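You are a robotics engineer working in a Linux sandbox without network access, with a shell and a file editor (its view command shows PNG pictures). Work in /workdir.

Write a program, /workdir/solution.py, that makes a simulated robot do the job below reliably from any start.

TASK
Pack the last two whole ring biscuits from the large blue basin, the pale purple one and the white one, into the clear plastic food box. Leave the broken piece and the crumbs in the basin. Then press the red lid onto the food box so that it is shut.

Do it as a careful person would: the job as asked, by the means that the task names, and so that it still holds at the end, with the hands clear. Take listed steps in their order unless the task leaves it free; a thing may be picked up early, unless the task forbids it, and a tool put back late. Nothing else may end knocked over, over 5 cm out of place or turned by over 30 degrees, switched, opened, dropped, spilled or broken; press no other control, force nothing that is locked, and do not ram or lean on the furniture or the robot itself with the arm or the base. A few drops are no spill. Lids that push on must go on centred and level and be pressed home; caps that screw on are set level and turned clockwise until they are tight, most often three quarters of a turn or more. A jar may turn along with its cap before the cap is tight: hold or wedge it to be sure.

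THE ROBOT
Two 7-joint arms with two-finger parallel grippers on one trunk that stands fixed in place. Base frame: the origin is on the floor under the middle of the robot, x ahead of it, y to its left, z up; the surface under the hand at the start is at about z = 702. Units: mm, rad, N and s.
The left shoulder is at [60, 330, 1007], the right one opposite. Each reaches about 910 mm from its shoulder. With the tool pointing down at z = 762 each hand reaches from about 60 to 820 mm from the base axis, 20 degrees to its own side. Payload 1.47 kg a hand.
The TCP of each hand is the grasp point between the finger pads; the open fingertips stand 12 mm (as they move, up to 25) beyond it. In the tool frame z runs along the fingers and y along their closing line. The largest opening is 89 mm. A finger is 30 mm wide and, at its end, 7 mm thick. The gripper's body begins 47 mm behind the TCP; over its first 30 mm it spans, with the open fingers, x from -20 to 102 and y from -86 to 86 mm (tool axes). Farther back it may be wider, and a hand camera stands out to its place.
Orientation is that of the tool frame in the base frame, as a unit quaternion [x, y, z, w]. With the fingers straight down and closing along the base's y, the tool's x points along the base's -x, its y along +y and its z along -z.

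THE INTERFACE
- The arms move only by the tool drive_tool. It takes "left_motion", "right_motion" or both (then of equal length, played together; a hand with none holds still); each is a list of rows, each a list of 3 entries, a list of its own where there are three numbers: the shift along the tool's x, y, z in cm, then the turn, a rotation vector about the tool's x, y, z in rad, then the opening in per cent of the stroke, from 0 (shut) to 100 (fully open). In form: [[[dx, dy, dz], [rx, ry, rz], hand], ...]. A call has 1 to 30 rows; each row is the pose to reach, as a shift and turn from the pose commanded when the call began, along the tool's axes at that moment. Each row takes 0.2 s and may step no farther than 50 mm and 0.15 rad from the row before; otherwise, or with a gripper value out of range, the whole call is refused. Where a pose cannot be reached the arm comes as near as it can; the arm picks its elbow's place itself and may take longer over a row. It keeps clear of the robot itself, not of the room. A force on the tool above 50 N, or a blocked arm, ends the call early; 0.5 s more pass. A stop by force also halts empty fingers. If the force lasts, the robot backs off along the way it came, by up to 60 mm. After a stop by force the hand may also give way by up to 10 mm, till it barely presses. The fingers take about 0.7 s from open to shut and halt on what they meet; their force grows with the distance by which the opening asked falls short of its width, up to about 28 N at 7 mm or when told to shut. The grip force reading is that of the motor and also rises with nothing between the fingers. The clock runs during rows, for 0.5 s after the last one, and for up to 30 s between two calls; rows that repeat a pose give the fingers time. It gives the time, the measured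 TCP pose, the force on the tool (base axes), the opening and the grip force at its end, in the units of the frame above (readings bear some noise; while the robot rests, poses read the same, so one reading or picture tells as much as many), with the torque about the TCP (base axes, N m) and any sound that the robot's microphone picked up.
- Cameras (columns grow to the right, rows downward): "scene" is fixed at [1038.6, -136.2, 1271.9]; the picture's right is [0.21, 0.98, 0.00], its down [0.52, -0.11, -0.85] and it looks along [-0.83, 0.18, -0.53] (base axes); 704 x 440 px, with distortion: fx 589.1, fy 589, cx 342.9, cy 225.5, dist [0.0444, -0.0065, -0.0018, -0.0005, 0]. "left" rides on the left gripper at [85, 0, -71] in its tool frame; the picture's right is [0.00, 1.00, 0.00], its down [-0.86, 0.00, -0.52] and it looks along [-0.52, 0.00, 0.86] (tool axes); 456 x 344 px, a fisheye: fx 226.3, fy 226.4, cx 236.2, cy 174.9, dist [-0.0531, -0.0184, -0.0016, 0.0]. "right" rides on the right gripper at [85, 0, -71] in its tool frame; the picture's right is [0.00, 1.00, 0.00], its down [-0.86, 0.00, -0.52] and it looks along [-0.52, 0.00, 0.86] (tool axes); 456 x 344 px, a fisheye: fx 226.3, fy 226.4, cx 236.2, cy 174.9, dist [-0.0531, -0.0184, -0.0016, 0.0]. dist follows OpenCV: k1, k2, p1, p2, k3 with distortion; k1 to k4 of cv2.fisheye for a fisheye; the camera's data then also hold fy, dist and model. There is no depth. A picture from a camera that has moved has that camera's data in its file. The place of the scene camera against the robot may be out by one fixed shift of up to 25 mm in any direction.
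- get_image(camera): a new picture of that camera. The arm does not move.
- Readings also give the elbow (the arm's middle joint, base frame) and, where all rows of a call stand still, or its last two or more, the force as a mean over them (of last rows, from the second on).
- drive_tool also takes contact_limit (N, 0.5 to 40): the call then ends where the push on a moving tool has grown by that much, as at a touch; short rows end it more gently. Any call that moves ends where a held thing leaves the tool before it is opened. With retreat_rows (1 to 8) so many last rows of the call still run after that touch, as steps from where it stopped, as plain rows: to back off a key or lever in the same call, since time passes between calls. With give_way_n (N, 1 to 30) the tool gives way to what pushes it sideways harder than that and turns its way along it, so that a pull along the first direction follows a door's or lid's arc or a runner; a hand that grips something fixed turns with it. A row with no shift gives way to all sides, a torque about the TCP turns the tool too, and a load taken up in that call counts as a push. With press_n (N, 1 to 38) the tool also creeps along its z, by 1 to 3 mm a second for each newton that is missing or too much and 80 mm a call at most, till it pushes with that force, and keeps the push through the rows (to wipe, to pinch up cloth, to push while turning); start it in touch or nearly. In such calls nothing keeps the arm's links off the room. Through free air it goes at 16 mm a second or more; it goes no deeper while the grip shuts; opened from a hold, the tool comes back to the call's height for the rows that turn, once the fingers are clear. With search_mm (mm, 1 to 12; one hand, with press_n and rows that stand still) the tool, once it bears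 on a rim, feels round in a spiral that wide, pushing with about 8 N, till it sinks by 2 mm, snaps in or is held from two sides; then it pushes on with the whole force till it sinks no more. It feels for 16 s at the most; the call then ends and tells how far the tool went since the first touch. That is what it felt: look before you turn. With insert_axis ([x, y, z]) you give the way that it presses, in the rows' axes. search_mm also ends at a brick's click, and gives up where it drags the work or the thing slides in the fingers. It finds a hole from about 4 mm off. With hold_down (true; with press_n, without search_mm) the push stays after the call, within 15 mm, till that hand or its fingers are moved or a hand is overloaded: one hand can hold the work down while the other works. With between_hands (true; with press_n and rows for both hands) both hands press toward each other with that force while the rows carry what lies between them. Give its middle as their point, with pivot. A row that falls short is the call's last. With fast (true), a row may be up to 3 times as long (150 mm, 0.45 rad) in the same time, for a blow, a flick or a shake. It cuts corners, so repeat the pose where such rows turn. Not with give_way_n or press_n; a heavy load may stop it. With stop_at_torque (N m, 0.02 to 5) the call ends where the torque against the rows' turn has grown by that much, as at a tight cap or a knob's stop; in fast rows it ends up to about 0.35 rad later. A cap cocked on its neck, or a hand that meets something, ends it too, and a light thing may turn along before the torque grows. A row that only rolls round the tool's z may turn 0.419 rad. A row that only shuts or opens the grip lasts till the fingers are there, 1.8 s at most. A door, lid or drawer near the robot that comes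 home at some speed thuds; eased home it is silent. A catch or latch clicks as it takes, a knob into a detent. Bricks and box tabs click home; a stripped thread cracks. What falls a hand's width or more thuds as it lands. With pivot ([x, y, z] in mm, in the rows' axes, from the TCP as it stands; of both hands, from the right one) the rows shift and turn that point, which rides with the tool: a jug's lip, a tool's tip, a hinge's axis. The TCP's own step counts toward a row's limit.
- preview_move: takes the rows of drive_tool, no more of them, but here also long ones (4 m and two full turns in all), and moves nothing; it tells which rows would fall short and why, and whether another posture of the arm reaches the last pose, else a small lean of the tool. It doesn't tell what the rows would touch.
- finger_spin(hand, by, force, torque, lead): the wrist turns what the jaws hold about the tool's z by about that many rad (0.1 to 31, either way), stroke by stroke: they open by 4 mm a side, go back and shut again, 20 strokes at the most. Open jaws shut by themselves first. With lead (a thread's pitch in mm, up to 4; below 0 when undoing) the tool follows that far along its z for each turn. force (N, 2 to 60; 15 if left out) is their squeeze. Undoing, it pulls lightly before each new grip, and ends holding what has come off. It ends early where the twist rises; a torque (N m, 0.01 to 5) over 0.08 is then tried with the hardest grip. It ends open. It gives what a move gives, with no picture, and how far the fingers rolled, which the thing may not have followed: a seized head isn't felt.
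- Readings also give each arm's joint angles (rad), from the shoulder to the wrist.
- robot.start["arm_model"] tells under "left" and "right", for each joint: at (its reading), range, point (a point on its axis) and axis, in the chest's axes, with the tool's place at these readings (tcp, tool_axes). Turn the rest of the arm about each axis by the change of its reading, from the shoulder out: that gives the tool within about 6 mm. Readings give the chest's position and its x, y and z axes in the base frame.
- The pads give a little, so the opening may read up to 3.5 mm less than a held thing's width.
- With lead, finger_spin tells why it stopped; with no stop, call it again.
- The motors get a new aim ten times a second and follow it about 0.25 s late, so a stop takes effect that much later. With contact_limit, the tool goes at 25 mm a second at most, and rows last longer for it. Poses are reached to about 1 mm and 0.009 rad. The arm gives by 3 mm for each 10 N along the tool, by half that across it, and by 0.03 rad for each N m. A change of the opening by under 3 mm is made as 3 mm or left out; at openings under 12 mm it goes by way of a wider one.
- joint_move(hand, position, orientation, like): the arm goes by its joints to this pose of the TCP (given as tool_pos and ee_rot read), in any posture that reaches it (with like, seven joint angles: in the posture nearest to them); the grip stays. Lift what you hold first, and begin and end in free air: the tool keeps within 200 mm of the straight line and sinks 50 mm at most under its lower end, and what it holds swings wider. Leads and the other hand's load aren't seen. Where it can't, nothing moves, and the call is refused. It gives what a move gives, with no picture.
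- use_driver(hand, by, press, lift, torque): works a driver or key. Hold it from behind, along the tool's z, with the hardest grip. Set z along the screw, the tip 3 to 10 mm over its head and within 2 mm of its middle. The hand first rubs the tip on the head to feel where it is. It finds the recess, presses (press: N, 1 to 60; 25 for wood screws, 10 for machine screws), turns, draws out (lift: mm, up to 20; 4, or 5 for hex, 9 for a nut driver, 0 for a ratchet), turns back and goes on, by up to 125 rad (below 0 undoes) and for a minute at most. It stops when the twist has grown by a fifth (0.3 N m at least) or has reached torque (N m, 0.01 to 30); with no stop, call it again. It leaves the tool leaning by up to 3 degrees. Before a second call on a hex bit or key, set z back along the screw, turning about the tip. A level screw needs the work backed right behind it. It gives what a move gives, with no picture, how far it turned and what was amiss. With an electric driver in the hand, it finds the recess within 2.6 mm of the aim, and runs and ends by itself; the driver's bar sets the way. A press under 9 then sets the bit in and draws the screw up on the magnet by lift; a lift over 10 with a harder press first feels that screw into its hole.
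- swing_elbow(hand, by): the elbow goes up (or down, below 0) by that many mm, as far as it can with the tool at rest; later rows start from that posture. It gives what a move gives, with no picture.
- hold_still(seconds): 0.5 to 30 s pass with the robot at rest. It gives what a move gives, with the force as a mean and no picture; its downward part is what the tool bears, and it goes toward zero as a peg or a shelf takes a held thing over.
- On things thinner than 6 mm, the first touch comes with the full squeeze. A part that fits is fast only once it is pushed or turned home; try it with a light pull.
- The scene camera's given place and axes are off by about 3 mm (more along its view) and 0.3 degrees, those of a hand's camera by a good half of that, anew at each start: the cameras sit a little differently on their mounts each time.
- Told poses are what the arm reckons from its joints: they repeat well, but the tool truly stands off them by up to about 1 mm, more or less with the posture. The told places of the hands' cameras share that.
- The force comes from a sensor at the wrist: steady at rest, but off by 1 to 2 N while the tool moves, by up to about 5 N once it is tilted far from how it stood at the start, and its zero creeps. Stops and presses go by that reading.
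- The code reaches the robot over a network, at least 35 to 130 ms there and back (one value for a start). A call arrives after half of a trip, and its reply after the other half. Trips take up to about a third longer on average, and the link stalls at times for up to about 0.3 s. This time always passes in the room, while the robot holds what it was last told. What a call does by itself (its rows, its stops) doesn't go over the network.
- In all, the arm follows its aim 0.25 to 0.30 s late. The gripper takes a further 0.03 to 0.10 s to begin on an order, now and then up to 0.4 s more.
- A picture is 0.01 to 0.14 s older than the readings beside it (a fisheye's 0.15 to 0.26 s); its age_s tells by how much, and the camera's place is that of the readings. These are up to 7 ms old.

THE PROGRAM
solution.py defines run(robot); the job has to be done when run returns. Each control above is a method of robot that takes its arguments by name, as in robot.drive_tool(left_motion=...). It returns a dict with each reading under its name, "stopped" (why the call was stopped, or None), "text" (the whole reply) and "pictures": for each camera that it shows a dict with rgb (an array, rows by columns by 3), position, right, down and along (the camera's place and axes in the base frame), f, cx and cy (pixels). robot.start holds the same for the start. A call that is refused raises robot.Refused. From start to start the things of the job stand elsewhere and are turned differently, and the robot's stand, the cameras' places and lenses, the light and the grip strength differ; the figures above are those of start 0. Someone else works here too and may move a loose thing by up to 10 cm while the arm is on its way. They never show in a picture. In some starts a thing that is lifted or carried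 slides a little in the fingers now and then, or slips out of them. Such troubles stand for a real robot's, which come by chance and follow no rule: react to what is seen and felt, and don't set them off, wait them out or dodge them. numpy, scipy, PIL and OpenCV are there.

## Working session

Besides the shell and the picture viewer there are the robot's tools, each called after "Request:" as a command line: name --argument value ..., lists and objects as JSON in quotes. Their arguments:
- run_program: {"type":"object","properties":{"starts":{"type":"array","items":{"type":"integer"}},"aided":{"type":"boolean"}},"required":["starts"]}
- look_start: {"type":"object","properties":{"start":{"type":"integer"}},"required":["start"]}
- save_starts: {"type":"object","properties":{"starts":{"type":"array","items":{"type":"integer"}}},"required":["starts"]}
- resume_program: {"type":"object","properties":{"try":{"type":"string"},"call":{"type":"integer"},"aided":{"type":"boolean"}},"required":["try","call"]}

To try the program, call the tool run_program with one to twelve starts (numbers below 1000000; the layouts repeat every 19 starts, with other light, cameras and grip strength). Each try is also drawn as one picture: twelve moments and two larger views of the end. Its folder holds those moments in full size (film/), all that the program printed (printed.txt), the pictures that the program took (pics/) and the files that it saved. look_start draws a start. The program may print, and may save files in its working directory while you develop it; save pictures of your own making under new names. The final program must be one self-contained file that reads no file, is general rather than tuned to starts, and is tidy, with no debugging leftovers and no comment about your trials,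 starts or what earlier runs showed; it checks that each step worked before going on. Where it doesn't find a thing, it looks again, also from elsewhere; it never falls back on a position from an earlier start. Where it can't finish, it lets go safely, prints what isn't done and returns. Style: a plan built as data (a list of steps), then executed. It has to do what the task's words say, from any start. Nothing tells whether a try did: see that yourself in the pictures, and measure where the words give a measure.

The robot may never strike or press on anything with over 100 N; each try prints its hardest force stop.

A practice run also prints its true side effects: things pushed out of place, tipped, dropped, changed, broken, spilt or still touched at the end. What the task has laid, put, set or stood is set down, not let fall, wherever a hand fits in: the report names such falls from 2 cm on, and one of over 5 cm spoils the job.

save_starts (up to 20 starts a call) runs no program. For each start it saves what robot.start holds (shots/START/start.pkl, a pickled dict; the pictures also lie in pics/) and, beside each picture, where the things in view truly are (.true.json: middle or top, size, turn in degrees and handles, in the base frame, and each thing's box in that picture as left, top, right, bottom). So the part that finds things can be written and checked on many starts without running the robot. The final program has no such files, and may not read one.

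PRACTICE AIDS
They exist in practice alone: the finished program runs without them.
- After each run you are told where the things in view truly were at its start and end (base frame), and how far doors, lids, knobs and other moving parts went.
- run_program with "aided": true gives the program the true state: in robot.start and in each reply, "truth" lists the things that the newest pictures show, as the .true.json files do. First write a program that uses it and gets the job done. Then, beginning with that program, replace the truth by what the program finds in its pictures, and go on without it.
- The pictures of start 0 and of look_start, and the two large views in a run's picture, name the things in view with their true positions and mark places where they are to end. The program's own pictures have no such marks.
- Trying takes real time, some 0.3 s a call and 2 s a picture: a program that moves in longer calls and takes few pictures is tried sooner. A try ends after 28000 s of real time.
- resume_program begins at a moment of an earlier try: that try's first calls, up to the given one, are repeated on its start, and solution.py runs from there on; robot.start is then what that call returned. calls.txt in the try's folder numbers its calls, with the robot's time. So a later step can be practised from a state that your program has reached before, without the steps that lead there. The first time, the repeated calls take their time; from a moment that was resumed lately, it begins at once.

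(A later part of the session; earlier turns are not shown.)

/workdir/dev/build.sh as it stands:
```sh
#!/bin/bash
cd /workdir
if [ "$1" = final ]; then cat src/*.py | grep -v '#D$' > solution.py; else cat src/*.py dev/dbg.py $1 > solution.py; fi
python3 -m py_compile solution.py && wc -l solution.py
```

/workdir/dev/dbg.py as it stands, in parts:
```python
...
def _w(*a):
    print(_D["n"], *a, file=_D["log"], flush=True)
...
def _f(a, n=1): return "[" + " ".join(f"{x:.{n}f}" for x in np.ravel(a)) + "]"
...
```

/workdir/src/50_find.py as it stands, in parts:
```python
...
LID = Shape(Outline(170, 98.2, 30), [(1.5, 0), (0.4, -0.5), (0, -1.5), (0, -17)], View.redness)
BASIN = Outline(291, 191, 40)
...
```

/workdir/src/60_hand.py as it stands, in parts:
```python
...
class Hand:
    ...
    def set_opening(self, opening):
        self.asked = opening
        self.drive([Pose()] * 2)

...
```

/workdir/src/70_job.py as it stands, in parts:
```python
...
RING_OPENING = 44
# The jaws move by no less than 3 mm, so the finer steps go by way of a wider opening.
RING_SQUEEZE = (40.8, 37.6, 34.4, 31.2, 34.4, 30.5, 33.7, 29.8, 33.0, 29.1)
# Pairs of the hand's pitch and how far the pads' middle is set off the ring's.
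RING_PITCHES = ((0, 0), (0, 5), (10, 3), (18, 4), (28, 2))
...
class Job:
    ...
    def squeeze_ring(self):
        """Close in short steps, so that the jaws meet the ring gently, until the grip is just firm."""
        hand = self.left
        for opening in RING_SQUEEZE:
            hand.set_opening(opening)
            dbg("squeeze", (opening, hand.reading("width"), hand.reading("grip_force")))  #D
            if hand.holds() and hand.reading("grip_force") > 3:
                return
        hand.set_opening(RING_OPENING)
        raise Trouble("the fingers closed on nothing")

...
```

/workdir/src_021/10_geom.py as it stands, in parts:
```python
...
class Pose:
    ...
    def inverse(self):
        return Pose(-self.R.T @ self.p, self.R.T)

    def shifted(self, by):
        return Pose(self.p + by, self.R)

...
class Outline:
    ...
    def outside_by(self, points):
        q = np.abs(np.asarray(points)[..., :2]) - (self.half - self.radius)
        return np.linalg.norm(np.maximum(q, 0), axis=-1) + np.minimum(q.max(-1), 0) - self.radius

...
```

```bash
cd /workdir && for d in runs/02[2-8]_start3; do echo "== $d"; cut -c1-170 $d/log.txt | head -32; sed -n '/^def show/,$p' $d/solution.py | tail -14 | cut -c1-190; tail -n +70 $d/calls.txt | head -12 | tr '\n' ';'; done 2>/dev/null | head -170
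```

```text
== runs/022_start3
1 start [534.6 250.8 733.7] F [-0.2 0.1 0.2] [0.00 -0.02 0.00] 33.5 2.2 [([530.0, 20.0, 713.0], 0), ([535.0, 251.0, 712.0], 0), ([550.0, 260.0, 743.0], 0)]
2 MOVED ring biscuit [535 251 712] -90.0 -> [7850 -3700 -59994] -90.0 t 0
4 still [534.6 250.8 733.7] F [-0.3 0.0 0.1] [0.00 -0.04 -0.01] 32.0 0.1 [([530.0, 20.0, 713.0], 0), ([7850.0, -3700.0, -59994.0], 0), ([550.0, 260.0, 743.0], 0)]
6 37.2 [534.6 250.8 733.7] F [-0.3 0.0 0.1] [0.01 -0.03 0.00] 36.9 0.1 [([530.0, 20.0, 713.0], 0), ([7850.0, -3700.0, -59994.0], 0), ([550.0, 260.0, 743.0], 0)]
8 31.4 [534.6 250.8 733.7] F [-0.3 0.0 0.2] [0.00 -0.03 -0.01] 32.0 0.1 [([530.0, 20.0, 713.0], 0), ([7850.0, -3700.0, -59994.0], 0), ([550.0, 260.0, 743.0], 0)]
10 36.4 [534.6 250.8 733.7] F [-0.3 0.1 0.2] [-0.01 -0.03 -0.01] 35.9 0.1 [([530.0, 20.0, 713.0], 0), ([7850.0, -3700.0, -59994.0], 0), ([550.0, 260.0, 743.0], 0)]
    r = job.link.call("get_image", camera="left")
    dbg_pic(h, r["pictures"]["left"])
    _w(tag, _f(h.pose.p), "F", _f(h.reading("contact_force")), _f(h.reading("wrist_torque"), 2), h.reading("width"), h.reading("grip_force"), [(t["centre"], t["tilt"]) for t in r["truth"] if

def run(robot):
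    robot.start.setdefault("arm_model", {"left": {"point": [[60,330,1007]]}, "right": {"point": [[60,-330,1007]]}})
    job = Job(robot)
    hand = job.left
    show(job, "start")
    job.link.call("get_image", camera="scene")
    job.link.call("hold_still", seconds=3)
    show(job, "still")
    for o in (37.2, 31.4, 36.4):
        hand.set_opening(o); print(job.link.readings["text"][:300]); show(job, o)
70 114.8 s get_image;71 121.4 s drive_tool;72 125.2 s drive_tool;73 126.3 s hold_still;74 126.4 s get_image;75 128.7 s drive_tool;76 133.1 s drive_tool;77 134.1 s drive_tool;78 135.9 s drive_tool;79 136.0 s get_image;80 136.1 s get_image;81 139.8 s hold_still;== runs/023_start3
2 32.2 137.2 F [-0.3 0.0 0.2] 33.5 2.0 [('[535 251 712]', 0)]
3 HEARD crash
3   still 139.8 F [-0.3 0.0 0.1] 32.0 0.1 [('[7850 -3700 -59994]', 0)]
    r = job.link.readings
    _w(tag, r["time_s"], "F", _f(h.reading("contact_force")), h.reading("width"), h.reading("grip_force"), [(_f(t["centre"], 0), t["tilt"]) for t in r["truth"] if t["name"] in ("ring biscuit

def run(robot):
    robot.start.setdefault("arm_model", {"left": {"point": [[60,330,1007]]}, "right": {"point": [[60,-330,1007]]}})
    job = Job(robot)
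    hand = job.left
    job.link.call("hold_still", seconds=0.7)
    for o in (32.2, 46, 32.2, 46, 32.2, 46, 31.4, 46, 30.5, 46, 30, 46, 29.5, 46, 29, 46, 28, 46, 27, 46, 26):
        hand.set_opening(o)
        if o < 40:
            show(job, o)
            job.link.call("hold_still", seconds=2); show(job, "  still")
        if job.link.heard: break
70 114.8 s get_image;71 121.4 s drive_tool;72 125.2 s drive_tool;73 126.3 s hold_still;74 126.4 s get_image;75 128.7 s drive_tool;76 133.1 s drive_tool;77 134.1 s drive_tool;78 135.4 s hold_still;79 137.2 s drive_tool;80 139.8 s hold_still;== runs/024_start3
2 39 137.1 732.2 F [0.0 -0.2 0.2] 38.7 0.1 [('[534 250 711]', 0)]
3 35.4 138.1 732.2 F [0.1 -0.2 0.2] 35.9 0.1 [('[534 250 711]', 0)]
4 32.2 139.2 732.2 F [0.0 -0.2 0.3] 33.5 2.8 [('[533 250 712]', 0)]
5   still 142.8 732.2 F [0.0 -0.2 0.1] 33.5 3.4 [('[533 250 712]', 0)]
8 39 146.5 733.3 F [0.0 -0.2 0.2] 39.3 0.0 [('[533 250 711]', 0)]
9 35.4 147.5 733.3 F [0.1 -0.2 0.2] 35.1 0.0 [('[533 250 711]', 0)]
10 32.2 148.5 733.4 F [0.0 -0.1 0.4] 33.5 2.3 [('[533 250 712]', 0)]
11   still 152.1 733.4 F [0.0 -0.2 0.4] 33.5 2.0 [('[533 250 712]', 0)]
14 32.2 155.6 732.2 F [-0.1 0.1 0.4] 33.5 3.0 [('[533 250 712]', 0)]
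15   still 159.2 732.2 F [-0.2 0.1 0.5] 33.5 2.1 [('[533 250 712]', 0)]
18 32.2 162.7 733.5 F [-0.2 -0.1 0.2] 33.5 2.0 [('[533 250 712]', 0)]
19   still 166.3 733.5 F [-0.1 -0.1 0.3] 33.5 2.2 [('[533 250 712]', 0)]
    h = job.left
    r = job.link.readings
    _w(tag, r["time_s"], h.pose.p[2], "F", _f(h.reading("contact_force")), h.reading("width"), h.reading("grip_force"), [(_f(t["centre"], 0), t["tilt"]) for t in r["truth"] if t["name"] in (

def run(robot):
    robot.start.setdefault("arm_model", {"left": {"point": [[60,330,1007]]}, "right": {"point": [[60,-330,1007]]}})
    job = Job(robot)
    hand = job.left
    for dz, seq in ((1.8, (39, 35.4, 32.2)), (-1.8, (39, 35.4, 32.2)), (1.8, (32.2,)), (-1.8, (32.2,))):
        hand.drive([Pose((0, 0, dz))] * 2)
        for o in seq: hand.set_opening(o); show(job, o)
        job.link.call("hold_still", seconds=3); show(job, "  still")
        hand.set_opening(46)
        if job.link.heard: break
70 114.8 s get_image;71 121.4 s drive_tool;72 125.2 s drive_tool;73 126.3 s hold_still;74 126.4 s get_image;75 128.7 s drive_tool;76 133.1 s drive_tool;77 134.1 s drive_tool;78 135.7 s drive_tool;79 137.1 s drive_tool;80 138.1 s drive_tool;81 139.2 s drive_tool;== runs/025_start3
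1 tap 135.6 733.6 F [-0.2 0.0 0.2] 46.3 0.1 [('[535 251 711]', 0)]
2   still 140.2 733.6 F [-0.3 0.0 0.3] 46.3 0.1 [('[535 251 711]', 0)]
5 32.2 143.5 733.6 F [-0.3 -0.1 0.2] 33.5 2.5 [('[535 251 711]', 0)]
6   still 147.1 733.6 F [-0.2 0.1 0.2] 33.5 2.7 [('[535 251 711]', 0)]
9 31.4 150.6 733.6 F [-0.2 0.1 0.2] 33.5 4.0 [('[535 251 712]', 0)]
10   still 154.2 733.6 F [-0.3 0.0 0.2] 33.5 4.0 [('[535 251 712]', 0)]
13 30.7 157.7 733.7 F [-0.3 0.0 0.2] 33.5 4.2 [('[535 251 711]', 0)]
14   still 161.3 733.7 F [-0.4 0.0 0.1] 33.5 5.0 [('[535 251 711]', 0)]
17 30 165.0 733.7 F [-0.2 0.0 0.1] 33.5 6.2 [('[535 251 711]', 0)]
18   still 168.6 733.7 F [-0.4 0.1 0.2] 33.5 6.1 [('[535 251 711]', 0)]
21 29.3 172.7 733.8 F [-0.4 0.0 0.2] 33.5 8.1 [('[535 251 711]', 0)]
22   still 176.3 733.8 F [-0.3 0.0 0.4] 33.5 7.6 [('[535 251 711]', 0)]
25 28.6 180.3 733.8 F [-0.2 0.0 0.3] 33.5 10.5 [('[535 251 711]', 0)]
26   still 183.9 733.8 F [-0.2 0.0 0.3] 33.5 10.5 [('[535 251 711]', 0)]
29 28 187.6 733.8 F [-0.3 -0.1 0.2] 33.5 10.9 [('[535 251 711]', 0)]
30   still 191.2 733.8 F [-0.3 0.1 0.2] 33.5 10.3 [('[535 251 711]', 0)]
33 27 194.9 733.9 F [-0.2 0.0 0.3] 33.5 13.1 [('[535 251 711]', 0)]
34   still 198.5 733.9 F [-0.1 0.0 0.2] 33.5 13.0 [('[535 251 711]', 0)]
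37 26 202.2 734.0 F [-0.2 0.1 0.2] 33.5 13.0 [('[535 251 711]', 0)]
38   still 205.8 734.0 F [-0.2 0.0 0.2] 33.5 12.9 [('[535 251 711]', 0)]
    r = job.link.readings
    _w(tag, r["time_s"], h.pose.p[2], "F", _f(h.reading("contact_force")), h.reading("width"), h.reading("grip_force"), [(_f(t["centre"], 0), t["tilt"]) for t in r["truth"] if t["name"] in (

def run(robot):
    robot.start.setdefault("arm_model", {"left": {"point": [[60,330,1007]]}, "right": {"point": [[60,-330,1007]]}})
    job = Job(robot)
    hand = job.left
    job.link.call("drive_tool", left_motion=[[[0,0,0],[0,0,0],o/.888] for o in (32.2, 46)]); show(job, "tap")
    job.link.call("hold_still", seconds=4); show(job, "  still")
    for o in (32.2, 31.4, 30.7, 30, 29.3, 28.6, 28, 27, 26):
        if job.link.heard: break
        for k in (39, o + 3.2, o): hand.set_opening(k)
        show(job, o)
        job.link.call("hold_still", seconds=3); show(job, "  still")
70 114.8 s get_image;71 121.4 s drive_tool;72 125.2 s drive_tool;73 126.3 s hold_still;74 126.4 s get_image;75 128.7 s drive_tool;76 133.1 s drive_tool;77 134.1 s drive_tool;78 135.6 s drive_tool;79 140.2 s hold_still;80 141.4 s drive_tool;81 142.4 s drive_tool;== runs/026_start3
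1 39 135.4 733.7 F [-0.2 0.1 0.3] 38.7 0.1 [('[535 250 711]', 0)]
2 35.4 136.4 733.7 F [-0.2 0.0 0.1] 35.6 0.1 [('[535 250 711]', 0)]
3 32.2 137.9 733.7 F [-0.2 0.0 0.3] 33.5 2.1 [('[535 251 711]', 0)]
4   still 142.6 733.7 F [-0.3 0.1 0.2] 33.5 2.4 [('[535 251 711]', 0)]
7 fast 146.0 733.8 F [-0.4 0.0 0.3] 33.5 2.2 [('[535 250 712]', 0)]
11 fast 152.5 733.7 F [-0.1 -0.2 0.3] 33.5 1.9 [('[535 251 712]', 0)]
15 fast 158.6 733.8 F [-0.2 0.1 -0.2] 33.5 1.9 [('[535 250 712]', 0)]
19 fast 164.7 734.1 F [0.0 0.4 0.2] 33.3 1.7 [('[534 251 712]', 0)]
23 fast 170.8 734.3 F [0.0 0.0 0.0] 33.3 2.1 [('[535 250 712]', 1)]
27 fast 176.9 733.8 F [0.0 0.1 0.0] 32.8 1.6 [('[534 251 712]', 0)]
31 fast 183.4 734.0 F [-0.3 -0.3 0.1] 32.8 0.1 [('[534 249 711]', 0)]
35 fast 189.9 734.1 F [0.0 0.3 0.1] 32.8 0.0 [('[534 251 711]', 0)]
39 fast 196.1 734.2 F [0.3 0.2 -0.1] 32.8 0.1 [('[534 249 711]', 0)]
43 fast 202.2 734.2 F [-0.1 0.4 -0.2] 32.8 0.0 [('[534 250 711]', 0)]
47 fast 208.3 733.7 F [0.1 0.1 -0.2] 32.8 0.4 [('[534 249 712]', 0)]
51 fast 214.4 733.6 F [0.1 -0.1 0.0] 32.5 1.2 [('[534 251 712]', 0)]
    _w(tag, r["time_s"], h.pose.p[2], "F", _f(h.reading("contact_force")), h.reading("width"), h.reading("grip_force"), [(_f(t["centre"], 0), t["tilt"]) for t in r["truth"] if t["name"] in (

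def run(robot):
    robot.start.setdefault("arm_model", {"left": {"point": [[60,330,1007]]}, "right": {"point": [[60,-330,1007]]}})
    job = Job(robot)
    hand = job.left
    for k in (39, 35.4, 32.2): hand.set_opening(k); show(job, k)
    job.link.call("hold_still", seconds=4); show(job, "  still")
    for k in range(12):
        if job.link.heard: break
        hand.set_opening(46)
        hand.drive([Pose((0, 1.5 * (-1) ** k, 0), turn("z", 1.5))] * 2)
        hand.set_opening(32.2); show(job, "fast")
        job.link.call("hold_still", seconds=2)
70 114.8 s get_image;71 121.4 s drive_tool;72 125.2 s drive_tool;73 126.3 s hold_still;74 126.4 s get_image;75 128.7 s drive_tool;76 133.1 s drive_tool;77 134.1 s drive_tool;78 135.4 s drive_tool;79 136.4 s drive_tool;80 137.9 s drive_tool;81 142.6 s hold_still;== runs/027_start3
1 closed 135.2 733.7 F [-0.3 0.0 0.4] 33.5 8.9 [('[535 251 712]', 0)]
2 {} [('[535 251 712]', 0)]
3 {} [('[535 251 712]', 0)]
4 {} [('[535 251 712]', 0)]
5 {} [('[535 251 712]', 0)]
6 {} [('[535 251 711]', 0)]
7 {} [('[535 251 712]', 0)]
8 {} [('[535 251 712]', 0)]
9 {} [('[530 20 713]', 0)]
10 {} [('[530 20 713]', 0)]
11 MOVED ring biscuit [535 251 712] -90.0 -> [7850 -3700 -59994] -90.0 t 0
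11 {} [('[7850 -3700 -59994]', 0)]
12 {} [('[7850 -3700 -59994]', 0)]
13 {} [('[7850 -3700 -59994]', 0)]
14 {} [('[7850 -3700 -59994]', 0)]
15 {} [('[7850 -3700 -59994]', 0)]
16 {} [('[7850 -3700 -59994]', 0)]
17 {} [('[7850 -3700 -59994]', 0)]
18 {} [('[7850 -3700 -59994]', 0)]
19 {} [('[7850 -3700 -59994]', 0)]
20   still 141.9 733.7 F [-0.3 0.0 0.2] 32.0 0.0 [('[7850 -3700 -59994]', 0)]
    h = job.left
    r = job.link.readings
    _w(tag, r["time_s"], h.pose.p[2], "F", _f(h.reading("contact_force")), h.reading("width"), h.reading("grip_force"), [(_f(t["centre"], 0), t["tilt"]) for t in r["truth"] if t["name"] in (

def run(robot):
    robot.start.setdefault("arm_model", {"left": {"point": [[60,330,1007]]}, "right": {"point": [[60,-330,1007]]}})
    job = Job(robot)
    hand = job.left
    hand.asked = 32.2
    hand.drive([Pose((0.01, 0, 0))]); show(job, "closed")
    for k in range(18):
        r = job.link.call("get_image", camera="left"); dbg_pic(hand, r["pictures"]["left"])
        _w({k: v for k, v in r.items() if k in ("time_s", "left_width", "left_grip_force", "left_contact_force")}, [(_f(t["centre"], 0), t["tilt"]) for t in r["truth"] if t["name"] in ("ring
    job.link.call("hold_still", seconds=4); show(job, "  still")
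70 114.8 s get_image;71 121.4 s drive_tool;72 125.2 s drive_tool;73 126.3 s hold_still;74 126.4 s get_image;75 128.7 s drive_tool;76 133.1 s drive_tool;77 134.1 s drive_tool;78 135.2 s drive_tool;79 135.3 s get_image;80 135.4 s get_image;81 135.5 s get_image;== runs/028_start3
12 35.4 1 32.2 1.2s w33.5 f2.1 -> f2.4 | 1.2s w33.5 f2.3 -> f2.6 | 1.2s w33.5 f2.0 -> f2.5
```

```bash
cd /workdir && python3 - <<'E'
p='src/70_job.py'; s=open(p).read()
s=s.replace('''# The jaws move by no less than 3 mm, so the finer steps go by way of a wider opening.
RING_SQUEEZE = (40.8, 37.6, 34.4, 31.2, 34.4, 30.5, 33.7, 29.8, 33.0, 29.1)
''','''# The jaws move by no less than 3 mm, so each tighter squeeze begins from a wider opening.
RING_SQUEEZES = (31.2, 30.4, 29.6, 28.8)
JAW_STEP = 3.2
''')
s=s.replace('''        for opening in RING_SQUEEZE:
            hand.set_opening(opening)
''','''        for opening in RING_SQUEEZES:
            for steps_left in (3, 2, 1, 0):
                hand.set_opening(opening + steps_left * JAW_STEP)
''')
open(p,'w').write(s)
E
cat > dev/x_moved.py <<'E'

_pinch = Job.pinch_lid
_M = dict(n=0)
def pinch(self, side, facing):
    _pinch(self, side, facing)
    _M["n"] += 1
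    if _M["n"] == 1:
        rng = np.random.RandomState(int(abs(self.box.p[0] * 100)))
        for _ in range(100):
            a, r = rng.uniform(0, 2 * np.pi), rng.uniform(15, 100)
            box = self.box.shifted((r * np.cos(a), r * np.sin(a), 0))
            pts = box(LID.base)
            if BASIN.outside_by(self.basin.inverse()(pts)).min() > 8 and LID.outline.outside_by(self.lid.inverse()(pts)).min() > 5: break
        _w("INJECT", _f(box.p - self.box.p))
        self.box = box
Job.pinch_lid = pinch
E
dev/build.sh dev/x_moved.py
```

```text
1179 solution.py
```

Request:
run_program --starts '[0,2,3,4,6,8,11,14]' --aided true

```text
start 0: the program ran to its end; ended at 333 s after 184 calls; force stops 0; side effects: none; picture: runs/042_start0/film.png
truly, at the start (base frame, mm): ring biscuit middle [595.0, 160.0, 712.0], turned -90.0 degrees; food box middle [458.0, -56.0, 732.0], turned -17.0 degrees; ring biscuit middle [535.0, 150.0, 711.0], turned -90.0 degrees; large serving basin middle [550.0, 160.0, 743.0], turned -90.0 degrees; icing crumb middle [486.0, 209.0, 708.0], turned -92.0 degrees; icing crumb middle [481.0, 199.0, 707.0], turned -92.0 degrees; broken biscuit middle [498.0, 192.0, 709.0], turned -92.0 degrees; icing crumb middle [502.0, 210.0, 708.0], turned -93.0 degrees; icing crumb middle [495.0, 165.0, 707.0], turned -92.0 degrees; lid middle [550.0, -230.0, 720.0], turned -90.0 degrees; taped biscuit carton middle [856.0, 161.0, 822.0], turned -88.0 degrees
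truly, at the end (base frame, mm): ring biscuit middle [481.0, -66.0, 713.0], turned 162.0 degrees; food box middle [459.0, -56.0, 732.0], turned -17.0 degrees; ring biscuit middle [436.0, -50.0, 712.0], turned -88.0 degrees; icing crumb middle [486.0, 209.0, 708.0], turned -92.0 degrees; icing crumb middle [502.0, 210.0, 708.0], turned -93.0 degrees; icing crumb middle [481.0, 199.0, 707.0], turned -92.0 degrees; broken biscuit middle [498.0, 192.0, 709.0], turned -92.0 degrees; large serving basin middle [550.0, 160.0, 743.0], turned -90.0 degrees; icing crumb middle [495.0, 165.0, 707.0], turned -92.0 degrees; lid middle [459.0, -56.0, 761.0], turned -17.0 degrees
Trying to lay the lid on the box: the lid has not gone over the box's rim
Done: both ring biscuits are in the food box, and its lid has snapped shut.

start 2: the program ran to its end; ended at 314 s after 183 calls; force stops 0; side effects: none; picture: runs/042_start2/film.png
truly, at the start (base frame, mm): ring biscuit middle [645.0, 210.0, 712.0], turned -90.0 degrees; food box middle [539.0, 14.0, 732.0], turned -156.0 degrees; ring biscuit middle [585.0, 200.0, 711.0], turned -90.0 degrees; lid middle [600.0, -180.0, 720.0], turned -90.0 degrees; large serving basin middle [600.0, 210.0, 743.0], turned -90.0 degrees; icing crumb middle [536.0, 259.0, 708.0], turned -92.0 degrees; broken biscuit middle [548.0, 242.0, 709.0], turned -92.0 degrees; icing crumb middle [552.0, 260.0, 708.0], turned -93.0 degrees; icing crumb middle [545.0, 215.0, 707.0], turned -92.0 degrees
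truly, at the end (base frame, mm): ring biscuit middle [564.0, 20.0, 713.0], turned -6.0 degrees; food box middle [540.0, 13.0, 732.0], turned -156.0 degrees; ring biscuit middle [519.0, 3.0, 712.0], turned -55.0 degrees; icing crumb middle [536.0, 259.0, 708.0], turned -92.0 degrees; icing crumb middle [552.0, 260.0, 708.0], turned -93.0 degrees; broken biscuit middle [548.0, 242.0, 709.0], turned -92.0 degrees; large serving basin middle [600.0, 210.0, 743.0], turned -90.0 degrees; icing crumb middle [545.0, 215.0, 707.0], turned -92.0 degrees; lid middle [540.0, 13.0, 761.0], turned -157.0 degrees; tongs middle [575.0, -690.0, 717.0], turned 2.0 degrees
Trying to lay the lid on the box: the lid has not gone over the box's rim
Done: both ring biscuits are in the food box, and its lid has snapped shut.

start 3: the program ran to its end; ended at 373 s after 206 calls; force stops 0; side effects: none; picture: runs/042_start3/film.png
truly, at the start (base frame, mm): ring biscuit middle [595.0, 260.0, 712.0], turned -90.0 degrees; food box middle [507.0, 22.0, 732.0], turned -4.0 degrees; ring biscuit middle [535.0, 250.0, 711.0], turned -90.0 degrees; large serving basin middle [550.0, 260.0, 743.0], turned -90.0 degrees; icing crumb middle [495.0, 265.0, 707.0], turned -92.0 degrees; broken biscuit middle [498.0, 292.0, 709.0], turned -92.0 degrees; icing crumb middle [486.0, 310.0, 708.0], turned -92.0 degrees; icing crumb middle [502.0, 310.0, 708.0], turned -93.0 degrees; lid middle [550.0, -130.0, 720.0], turned -90.0 degrees; taped biscuit carton middle [856.0, 261.0, 822.0], turned -88.0 degrees
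truly, at the end (base frame, mm): ring biscuit middle [532.0, 18.0, 713.0], turned -174.0 degrees; food box middle [508.0, 22.0, 732.0], turned -4.0 degrees; ring biscuit middle [484.0, 23.0, 712.0], turned -83.0 degrees; large serving basin middle [550.0, 260.0, 743.0], turned -90.0 degrees; icing crumb middle [486.0, 310.0, 708.0], turned -92.0 degrees; icing crumb middle [502.0, 310.0, 708.0], turned -93.0 degrees; broken biscuit middle [498.0, 292.0, 709.0], turned -92.0 degrees; icing crumb middle [495.0, 265.0, 707.0], turned -92.0 degrees; tongs middle [526.0, -640.0, 717.0], turned 2.0 degrees; lid middle [508.0, 22.0, 761.0], turned -4.0 degrees
Trying to lay the lid on the box: the lid has not gone over the box's rim
Trying to lay the lid on the box: stopped in row 9 (right hand): the held thing left the tool; the commanded pose is now the measured one
Done: both ring biscuits are in the food box, and its lid has snapped shut.

start 4: the program ran to its end; ended at 343 s after 185 calls; force stops 0; side effects: none; picture: runs/042_start4/film.png
truly, at the start (base frame, mm): ring biscuit middle [595.0, 260.0, 712.0], turned -90.0 degrees; food box middle [537.0, 47.0, 732.0], turned -20.0 degrees; ring biscuit middle [535.0, 250.0, 711.0], turned -90.0 degrees; large serving basin middle [550.0, 260.0, 743.0], turned -90.0 degrees; lid middle [550.0, -130.0, 720.0], turned -90.0 degrees; broken biscuit middle [498.0, 292.0, 709.0], turned -92.0 degrees; icing crumb middle [486.0, 309.0, 708.0], turned -92.0 degrees; icing crumb middle [495.0, 265.0, 707.0], turned -92.0 degrees; taped biscuit carton middle [856.0, 261.0, 822.0], turned -88.0 degrees
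truly, at the end (base frame, mm): ring biscuit middle [562.0, 37.0, 713.0], turned 159.0 degrees; food box middle [538.0, 46.0, 732.0], turned -20.0 degrees; ring biscuit middle [517.0, 52.0, 712.0], turned -96.0 degrees; large serving basin middle [550.0, 260.0, 743.0], turned -90.0 degrees; icing crumb middle [486.0, 309.0, 708.0], turned -92.0 degrees; broken biscuit middle [498.0, 292.0, 709.0], turned -92.0 degrees; icing crumb middle [495.0, 265.0, 707.0], turned -92.0 degrees; tongs middle [525.0, -640.0, 717.0], turned 2.0 degrees; lid middle [539.0, 46.0, 763.0], turned -20.0 degrees
Trying to lay the lid on the box: the lid has not gone over the box's rim
Done: both ring biscuits are in the food box, and its lid has snapped shut.

start 6: the program ran to its end; ended at 346 s after 185 calls; force stops 0; side effects: none; picture: runs/042_start6/film.png
truly, at the start (base frame, mm): ring biscuit middle [595.0, 260.0, 712.0], turned -90.0 degrees; food box middle [432.0, 98.0, 732.0], turned -6.0 degrees; ring biscuit middle [535.0, 250.0, 711.0], turned -90.0 degrees; large serving basin middle [550.0, 260.0, 743.0], turned -90.0 degrees; icing crumb middle [486.0, 310.0, 708.0], turned -92.0 degrees; icing crumb middle [502.0, 310.0, 708.0], turned -93.0 degrees; broken biscuit middle [498.0, 292.0, 709.0], turned -92.0 degrees; icing crumb middle [495.0, 265.0, 707.0], turned -92.0 degrees; lid middle [550.0, -130.0, 720.0], turned -90.0 degrees; taped biscuit carton middle [856.0, 261.0, 822.0], turned -88.0 degrees
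truly, at the end (base frame, mm): ring biscuit middle [458.0, 96.0, 713.0], turned -36.0 degrees; food box middle [433.0, 99.0, 732.0], turned -6.0 degrees; ring biscuit middle [410.0, 100.0, 712.0], turned -86.0 degrees; large serving basin middle [550.0, 260.0, 743.0], turned -90.0 degrees; icing crumb middle [486.0, 310.0, 708.0], turned -92.0 degrees; icing crumb middle [502.0, 310.0, 708.0], turned -93.0 degrees; broken biscuit middle [498.0, 292.0, 709.0], turned -92.0 degrees; icing crumb middle [495.0, 265.0, 707.0], turned -92.0 degrees; lid middle [433.0, 99.0, 761.0], turned -6.0 degrees; tongs middle [526.0, -640.0, 717.0], turned 2.0 degrees
Trying to lay the lid on the box: the lid has not gone over the box's rim
Done: both ring biscuits are in the food box, and its lid has snapped shut.

start 8: the program ran to its end; ended at 337 s after 185 calls; force stops 0; side effects: none; picture: runs/042_start8/film.png
truly, at the start (base frame, mm): ring biscuit middle [545.0, 260.0, 712.0], turned -90.0 degrees; food box middle [467.0, 53.0, 732.0], turned -95.0 degrees; ring biscuit middle [485.0, 250.0, 711.0], turned -90.0 degrees; lid middle [500.0, -130.0, 720.0], turned -90.0 degrees; large serving basin middle [500.0, 260.0, 743.0], turned -90.0 degrees; icing crumb middle [445.0, 265.0, 707.0], turned -92.0 degrees; broken biscuit middle [448.0, 292.0, 709.0], turned -92.0 degrees; icing crumb middle [430.0, 289.0, 707.0], turned -92.0 degrees; icing crumb middle [436.0, 310.0, 708.0], turned -92.0 degrees; icing crumb middle [452.0, 310.0, 708.0], turned -93.0 degrees; taped biscuit carton middle [806.0, 261.0, 822.0], turned -88.0 degrees
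truly, at the end (base frame, mm): ring biscuit middle [471.0, 80.0, 713.0], turned -96.0 degrees; food box middle [468.0, 54.0, 732.0], turned -95.0 degrees; ring biscuit middle [467.0, 30.0, 712.0], turned -174.0 degrees; large serving basin middle [500.0, 260.0, 743.0], turned -90.0 degrees; icing crumb middle [436.0, 310.0, 708.0], turned -92.0 degrees; icing crumb middle [452.0, 310.0, 708.0], turned -93.0 degrees; icing crumb middle [431.0, 299.0, 707.0], turned -92.0 degrees; broken biscuit middle [448.0, 292.0, 709.0], turned -92.0 degrees; icing crumb middle [430.0, 289.0, 707.0], turned -92.0 degrees; icing crumb middle [445.0, 265.0, 707.0], turned -92.0 degrees; tongs middle [476.0, -640.0, 717.0], turned 2.0 degrees; lid middle [468.0, 54.0, 761.0], turned -95.0 degrees; taped biscuit carton middle [806.0, 261.0, 822.0], turned -88.0 degrees
Trying to lay the lid on the box: the lid has not gone over the box's rim
Done: both ring biscuits are in the food box, and its lid has snapped shut.

start 11: the program ran to its end; ended at 319 s after 183 calls; force stops 0; side effects: none; picture: runs/042_start11/film.png
truly, at the start (base frame, mm): ring biscuit middle [645.0, 210.0, 712.0], turned -90.0 degrees; food box middle [528.0, 8.0, 732.0], turned 136.0 degrees; ring biscuit middle [585.0, 200.0, 711.0], turned -90.0 degrees; large serving basin middle [600.0, 210.0, 743.0], turned -90.0 degrees; icing crumb middle [545.0, 215.0, 707.0], turned -92.0 degrees; broken biscuit middle [548.0, 242.0, 709.0], turned -92.0 degrees; icing crumb middle [536.0, 259.0, 708.0], turned -92.0 degrees; icing crumb middle [552.0, 260.0, 708.0], turned -93.0 degrees; lid middle [600.0, -180.0, 720.0], turned -90.0 degrees
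truly, at the end (base frame, mm): ring biscuit middle [548.0, -8.0, 713.0], turned -44.0 degrees; food box middle [529.0, 8.0, 732.0], turned 136.0 degrees; ring biscuit middle [512.0, 23.0, 712.0], turned -123.0 degrees; icing crumb middle [536.0, 259.0, 708.0], turned -92.0 degrees; icing crumb middle [552.0, 260.0, 708.0], turned -93.0 degrees; broken biscuit middle [548.0, 242.0, 709.0], turned -92.0 degrees; large serving basin middle [600.0, 210.0, 743.0], turned -90.0 degrees; icing crumb middle [545.0, 215.0, 707.0], turned -92.0 degrees; lid middle [529.0, 8.0, 761.0], turned -44.0 degrees; tongs middle [575.0, -690.0, 717.0], turned 2.0 degrees
Trying to lay the lid on the box: the lid has not gone over the box's rim
Done: both ring biscuits are in the food box, and its lid has snapped shut.

start 14: the program ran to its end; ended at 361 s after 206 calls; force stops 0; side effects: none; picture: runs/042_start14/film.png
truly, at the start (base frame, mm): ring biscuit middle [595.0, 210.0, 712.0], turned -90.0 degrees; food box middle [553.0, 26.0, 732.0], turned 171.0 degrees; ring biscuit middle [535.0, 200.0, 711.0], turned -90.0 degrees; lid middle [550.0, -180.0, 720.0], turned -90.0 degrees; large serving basin middle [550.0, 210.0, 743.0], turned -90.0 degrees; icing crumb middle [480.0, 238.0, 707.0], turned -92.0 degrees; icing crumb middle [481.0, 249.0, 707.0], turned -92.0 degrees; icing crumb middle [486.0, 259.0, 708.0], turned -92.0 degrees; broken biscuit middle [498.0, 242.0, 709.0], turned -92.0 degrees; icing crumb middle [495.0, 215.0, 707.0], turned -92.0 degrees; icing crumb middle [502.0, 260.0, 708.0], turned -93.0 degrees
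truly, at the end (base frame, mm): ring biscuit middle [579.0, 19.0, 713.0], turned -178.0 degrees; food box middle [555.0, 25.0, 732.0], turned 171.0 degrees; ring biscuit middle [532.0, 28.0, 712.0], turned -80.0 degrees; icing crumb middle [486.0, 259.0, 708.0], turned -92.0 degrees; icing crumb middle [502.0, 260.0, 708.0], turned -93.0 degrees; icing crumb middle [481.0, 249.0, 707.0], turned -92.0 degrees; large serving basin middle [550.0, 210.0, 743.0], turned -90.0 degrees; icing crumb middle [480.0, 238.0, 707.0], turned -92.0 degrees; broken biscuit middle [498.0, 242.0, 709.0], turned -92.0 degrees; icing crumb middle [495.0, 215.0, 707.0], turned -92.0 degrees; tongs middle [525.0, -690.0, 717.0], turned 2.0 degrees; lid middle [555.0, 25.0, 761.0], turned -9.0 degrees
Trying to lay the lid on the box: the lid has not gone over the box's rim
Trying to lay the lid on the box: stopped in row 6 (right hand): the held thing left the tool; the commanded pose is now the measured one
Done: both ring biscuits are in the food box, and its lid has snapped shut.
```

```bash
cd /workdir && tail -12 runs/042_start4/log.txt | cut -c1-170; tail -20 runs/042_start4/calls.txt | tr '\n' ';'; echo; cat dev/x_press.py; echo; for f in runs/029*/log.txt runs/034*/log.txt runs/04[12]*/log.txt; do echo -n "$(basename $(dirname $f)) "; grep -B2 -A1 "pressed" $f | grep -v HEARD | awk '{if ($2=="lid") printf "%s t%s T%s | ", $5, $9, $16; else if ($2=="pressed") printf "P %s F %s %s %s | ", $5,$6,$7,$8}'; echo; done
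```

```text
158 MOVED lid [536 47 791] -20.0 -> [544 49 791] -20.0 t 4
158 lid [543.5 50.3 799.1] yaw -19.9 tilt 4.0 s1.00 v0.72  | T [544 49 791] -20 t4
161 down [0.1 -0.6 -1.3] yaw 0.0 tilt 0.2 
163 MOVED ring biscuit [558 39 713] 160.0 -> [560 36 713] 159.0 t 0
163 MOVED lid [544 49 791] -20.0 -> [537 46 763] -20.0 t 0
163 lid [535.6 47.1 770.9] yaw -19.8 tilt 0.6 s0.98 v0.72  | T [537 46 763] -20 t0
164 HEARD snap
165 STEP press the lid shut [305.4]
171 lid [535.5 47.4 770.8] yaw -19.6 tilt 0.9 s1.00 v0.98  | T [537 46 763] -20 t0
175 pressed [539.8 50.4 790.3] [-7.1 -4.8 25.5]
183 lid [537.7 47.2 770.5] yaw -19.6 tilt 0.3 s1.00 v0.96  | T [539 46 763] -20 t0
183 STEP take the hands away [334.3]
166 307.2 s drive_tool;167 308.3 s hold_still;168 308.4 s get_image;169 309.9 s drive_tool;170 311.0 s hold_still;171 311.1 s get_image;172 317.3 s drive_tool;173 319.3 s drive_tool;174 322.0 s drive_tool;175 325.7 s drive_tool;176 327.7 s drive_tool;177 329.0 s drive_tool;178 330.5 s drive_tool;179 331.6 s hold_still;180 331.7 s get_image;181 333.2 s drive_tool;182 334.3 s hold_still;183 334.4 s get_image;184 341.1 s drive_tool;185 342.5 s joint_move;

def tr(job, name="lid"):
    r = job.link.call("get_image", camera="scene")
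    t = {t["name"]: t for t in r["truth"]}
    return " ".join(f"{n} {t[n]}" for n in ("lid",) if n in t)

def run(robot):
    robot.start.setdefault("arm_model", {"left": {"point": [[60,330,1007]]}, "right": {"point": [[60,-330,1007]]}})
    job = Job(robot)
    hand = job.right
    hand.asked = 0
    seat = level_pose((432, 98, LID_ON_BOX), -6)
    above = tool_down(seat((0, 0, finger_reach(0) - PANEL_DEPTH)), seat.yaw)
    hand.travel(above.shifted(8 * UP))
    hand.touch(above.shifted(-12 * UP))
    dbg(f"touch", hand.pose.p)
    job.link.call("hold_still", seconds=6)
    hand.drive([Pose((0, 0, -2 * k)) for k in range(1, 4)])
    hand.touch(above.shifted(-12 * UP))
    dbg(f"touch", hand.pose.p)
    for k in range(16):
        hand.drive([Pose((0, 0, .5))])
        dbg("pressed", (hand.pose.p, hand.reading("contact_force")))
    _w(tr(job))
    hand.drive([Pose((0, 0, -4 * k)) for k in range(1, 7)])
    _w(tr(job))
    hand.rise()

029_start10 770.8] t0.4 T763] | P -0.6] F [-0.9 -0.7 2.0] | 769.6] t0.5 T761] | 
029_start13 771.1] t0.3 T763] | P -1.6] F [-0.3 -0.3 2.7] | 769.3] t0.5 T761] | 
029_start16 770.5] t0.4 T763] | P -1.3] F [0.7 0.9 2.5] | 769.5] t0.5 T761] | 
029_start17 771.1] t0.6 T763] | P -1.6] F [-0.7 -0.8 1.4] | 
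029_start18 770.7] t0.3 T763] | P -1.2] F [-0.6 -0.8 2.6] | 769.4] t0.6 T761] | 
029_start3 770.8] t0.1 T763] | P -1.3] F [0.3 0.6 1.7] | 
034_start100 770.4] t0.6 T763] | P -1.3] F [-0.5 -1.0 2.6] | 
034_start101 771.2] t0.6 T763] | P -1.6] F [0.0 -0.7 1.3] | 769.7] t0.6 T761] | 
034_start102 771.2] t0.1 T763] | P -1.5] F [0.7 -0.2 0.8] | 769.6] t0.4 T761] | 
034_start103 770.7] t0.2 T763] | P -1.1] F [-0.5 -0.3 1.9] | 
034_start104 770.7] t0.7 T763] | P -0.3] F [-0.3 -0.5 2.0] | 
034_start105 771.3] t0.3 T763] | P -3.0] F [-0.6 -0.5 1.5] | 
034_start106 771.3] t0.4 T763] | P -1.9] F [0.1 0.4 1.6] | 770.0] t0.3 T761] | 
034_start107 770.9] t0.5 T763] | P -1.2] F [1.0 1.4 1.4] | 769.4] t0.4 T761] | 
034_start108 770.9] t0.5 T763] | P -0.9] F [-0.5 -0.7 2.9] | 
034_start109 771.0] t0.3 T763] | P -1.8] F [0.3 -0.2 1.9] | 769.4] t0.6 T761] | 
034_start110 771.2] t0.3 T763] | P -2.1] F [-0.2 0.2 2.0] | 770.4] t0.6 T761] | 
034_start111 770.8] t0.6 T763] | P -1.1] F [-0.8 -0.4 1.5] | 769.7] t0.5 T761] | 
041_start200 770.2] t1.0 T | P 789.7] F [-7.0 -4.4 26.9] | 769.8] t0.3 T | 
041_start201 771.2] t0.7 T | P 789.8] F [-6.8 -4.4 25.8] | 769.7] t0.2 T | 
041_start202 771.1] t0.3 T | P 789.5] F [-8.1 -5.7 26.8] | 769.7] t0.6 T | 
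041_start203 771.2] t0.3 T | P 789.6] F [-6.4 -5.2 26.0] | 769.8] t0.5 T | 
041_start204 770.7] t1.4 T | P 789.2] F [-7.0 -5.1 26.0] | 769.6] t0.4 T | 
041_start205 771.2] t0.1 T | P 789.8] F [-7.0 -6.2 26.4] | 769.5] t0.3 T | 
041_start206 770.9] t0.3 T | P 790.0] F [-7.5 -4.4 25.7] | 769.6] t0.3 T | 
041_start207 771.1] t0.5 T | P 789.8] F [-6.3 -4.7 25.0] | 769.6] t0.3 T | 
041_start208 770.7] t0.4 T | P 789.9] F [-5.5 -5.5 26.3] | 769.5] t0.2 T | 
041_start209 770.9] t0.3 T | P 790.2] F [-6.1 -4.9 25.0] | 769.8] t0.4 T | 
041_start210 770.9] t0.3 T | P 789.6] F [-4.5 -5.4 26.4] | 769.5] t0.1 T | 
041_start211 770.7] t0.8 T | P 789.9] F [-7.1 -4.8 26.5] | 769.7] t0.7 T | 
042_start0 770.9] t0.4 T763] | P 789.9] F [-6.5 -5.6 26.2] | 769.8] t0.8 T761] | 
042_start11 771.2] t0.3 T763] | P 789.3] F [-6.7 -4.8 25.4] | 769.6] t0.2 T761] | 
042_start14 770.3] t0.8 T763] | P 789.5] F [-6.2 -4.4 24.4] | 769.5] t0.7 T761] | 
042_start2 771.0] t0.6 T763] | P 789.5] F [-5.8 -4.1 25.3] | 769.4] t0.8 T761] | 
042_start3 770.8] t0.5 T763] | P 789.5] F [-6.3 -4.9 26.8] | 769.4] t0.5 T761] | 
042_start4 770.8] t0.9 T763] | P 790.3] F [-7.1 -4.8 25.5] | 770.5] t0.3 T763] | 
042_start6 771.0] t0.6 T763] | P 789.8] F [-5.1 -6.7 25.8] | 769.5] t0.2 T761] | 
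042_start8 771.3] t0.9 T763] | P 789.5] F [-3.9 -4.2 24.5] | 
```

```bash
cd /workdir && for f in $(grep -l "HEARD snap" runs/*/log.txt); do echo "$(basename $(dirname $f)) snap@$(grep 'HEARD snap' $f | cut -d' ' -f1 | tr '\n' ',') press@$(grep 'STEP press' $f | cut -d' ' -f1| tr '\n' ',') $(grep ' down ' $f | tail -1 | cut -d' ' -f3-5) last $(grep ' lid ' $f | grep -v -e MOVED -e STEP | tail -1 | awk '{print $5, $16}')"; done; sed -n 158,166p runs/042_start4/calls.txt
```

```text
012_start6 snap@16, press@ 0 0 2 last 94.0, 
014_start6 snap@6, press@  last 'centre': 0,
015_start6 snap@5, press@  last 'centre': 0,
021_start0 snap@139, press@128, [-3.8 -4.7 1.6] last 773.1] 763]
021_start1 snap@136, press@125, [-2.9 -3.0 7.4] last 773.5] 763]
021_start14 snap@177, press@166, [-2.9 -4.7 2.4] last 773.3] 763]
021_start2 snap@134, press@124, [-3.3 5.2 2.2] last 773.2] 763]
021_start4 snap@157, press@147, [-2.5 -5.0 1.7] last 773.4] 763]
021_start8 snap@134, press@124, [-4.3 -5.2 2.6] last 773.5] 763]
029_start10 snap@208, press@198, [-2.7 -4.4 0.4] last 769.6] 761]
029_start13 snap@136, press@126, [-3.0 -4.5 0.4] last 769.3] 761]
029_start16 snap@177, press@168, [-2.3 4.9 -0.5] last 769.5] 761]
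029_start17 snap@136, press@126, [-3.6 -5.4 0.4] last 769.8] 761]
029_start18 snap@244, press@234, [-4.0 -4.0 1.1] last 769.4] 761]
029_start3 snap@138, press@128, [-3.1 -5.4 1.5] last 769.7] 761]
034_start100 snap@135, press@126, [0.0 0.1 -0.6] last 769.2] 761]
034_start101 snap@136, press@126, [0.5 0.6 0.7] last 769.7] 761]
034_start102 snap@138, press@128, [0.4 -0.4 0.6] last 769.6] 761]
034_start103 snap@288, press@279, [-0.6 0.1 -0.0] last 769.6] 761]
034_start104 snap@159, press@149, [0.3 -0.1 -0.3] last 770.0] 761]
034_start105 snap@146, press@136, [0.5 0.4 0.4] last 769.6] 761]
034_start106 snap@137, press@127, [0.2 0.4 0.4] last 770.0] 761]
034_start107 snap@136, press@126, [0.4 -0.4 0.5] last 769.4] 761]
034_start108 snap@136, press@126, [-0.1 0.4 -0.5] last 769.8] 761]
034_start109 snap@136, press@126, [0.2 -0.1 -0.1] last 769.4] 761]
034_start110 snap@136, press@127, [-0.3 -0.1 0.7] last 770.4] 761]
034_start111 snap@135, press@126, [-0.1 0.1 -0.7] last 769.7] 761]
035_start0 snap@111, press@101, [0.9 1.1 -0.8] last 769.7] 761]
035_start11 snap@80, press@70, [0.2 0.4 1.3] last 769.6] 761]
035_start15 snap@106, press@97, [0.3 -0.3 0.6] last 769.6] 761]
035_start2 snap@130, press@121, [0.7 -0.0 0.2] last 769.6] 761]
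035_start8 snap@79, press@70, [0.7 0.4 0.5] last 771.1] 763]
036_start6 snap@78, press@68, [0.1 0.3 2.7] last 769.5] 761]
037_start8 snap@1, press@  last 
038_start8 snap@2, press@  last 
041_start200 snap@136, press@126, [0.3 -0.2 -0.8] last 769.8] 
041_start201 snap@136, press@126, [-0.1 0.5 0.6] last 769.7] 
041_start202 snap@136, press@126, [0.3 -0.2 -1.0] last 769.7] 
041_start203 snap@136, press@126, [0.6 0.4 -1.0] last 769.8] 
041_start204 snap@136, press@126, [0.2 0.6 -0.8] last 769.6] 
041_start205 snap@158, press@148, [0.3 0.5 0.4] last 769.5] 
041_start206 snap@135, press@126, [-0.4 -0.4 0.2] last 769.6] 
041_start207 snap@136, press@126, [-0.4 0.3 -1.1] last 769.6] 
041_start208 snap@157, press@147, [0.2 -0.1 -0.4] last 769.5] 
041_start209 snap@136, press@126, [-0.1 0.5 0.2] last 769.8] 
041_start210 snap@136, press@126, [-0.2 0.4 -0.4] last 769.5] 
041_start211 snap@135, press@126, [-0.2 -0.1 0.1] last 769.7] 
042_start0 snap@174, press@164, [0.2 -0.0 -0.7] last 769.8] 761]
042_start11 snap@172, press@162, [-0.1 0.6 1.5] last 769.6] 761]
042_start14 snap@196, press@186, [0.6 -0.4 -1.2] last 769.5] 761]
042_start2 snap@173, press@164, [-0.2 0.3 0.5] last 769.4] 761]
042_start3 snap@196, press@186, [0.1 0.9 -1.1] last 769.4] 761]
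042_start4 snap@164, press@165, [0.1 -0.6 -1.3] last 770.5] 763]
042_start6 snap@175, press@165, [0.4 -0.2 1.1] last 769.5] 761]
042_start8 snap@175, press@166, [-0.1 0.4 -0.6] last 770.1] 761]
158 286.6 s get_image
159 287.8 s drive_tool
160 294.5 s drive_tool
161 301.3 s drive_tool
162 302.4 s hold_still
163 302.5 s get_image
164 303.9 s drive_tool
165 305.4 s drive_tool
166 307.2 s drive_tool
```

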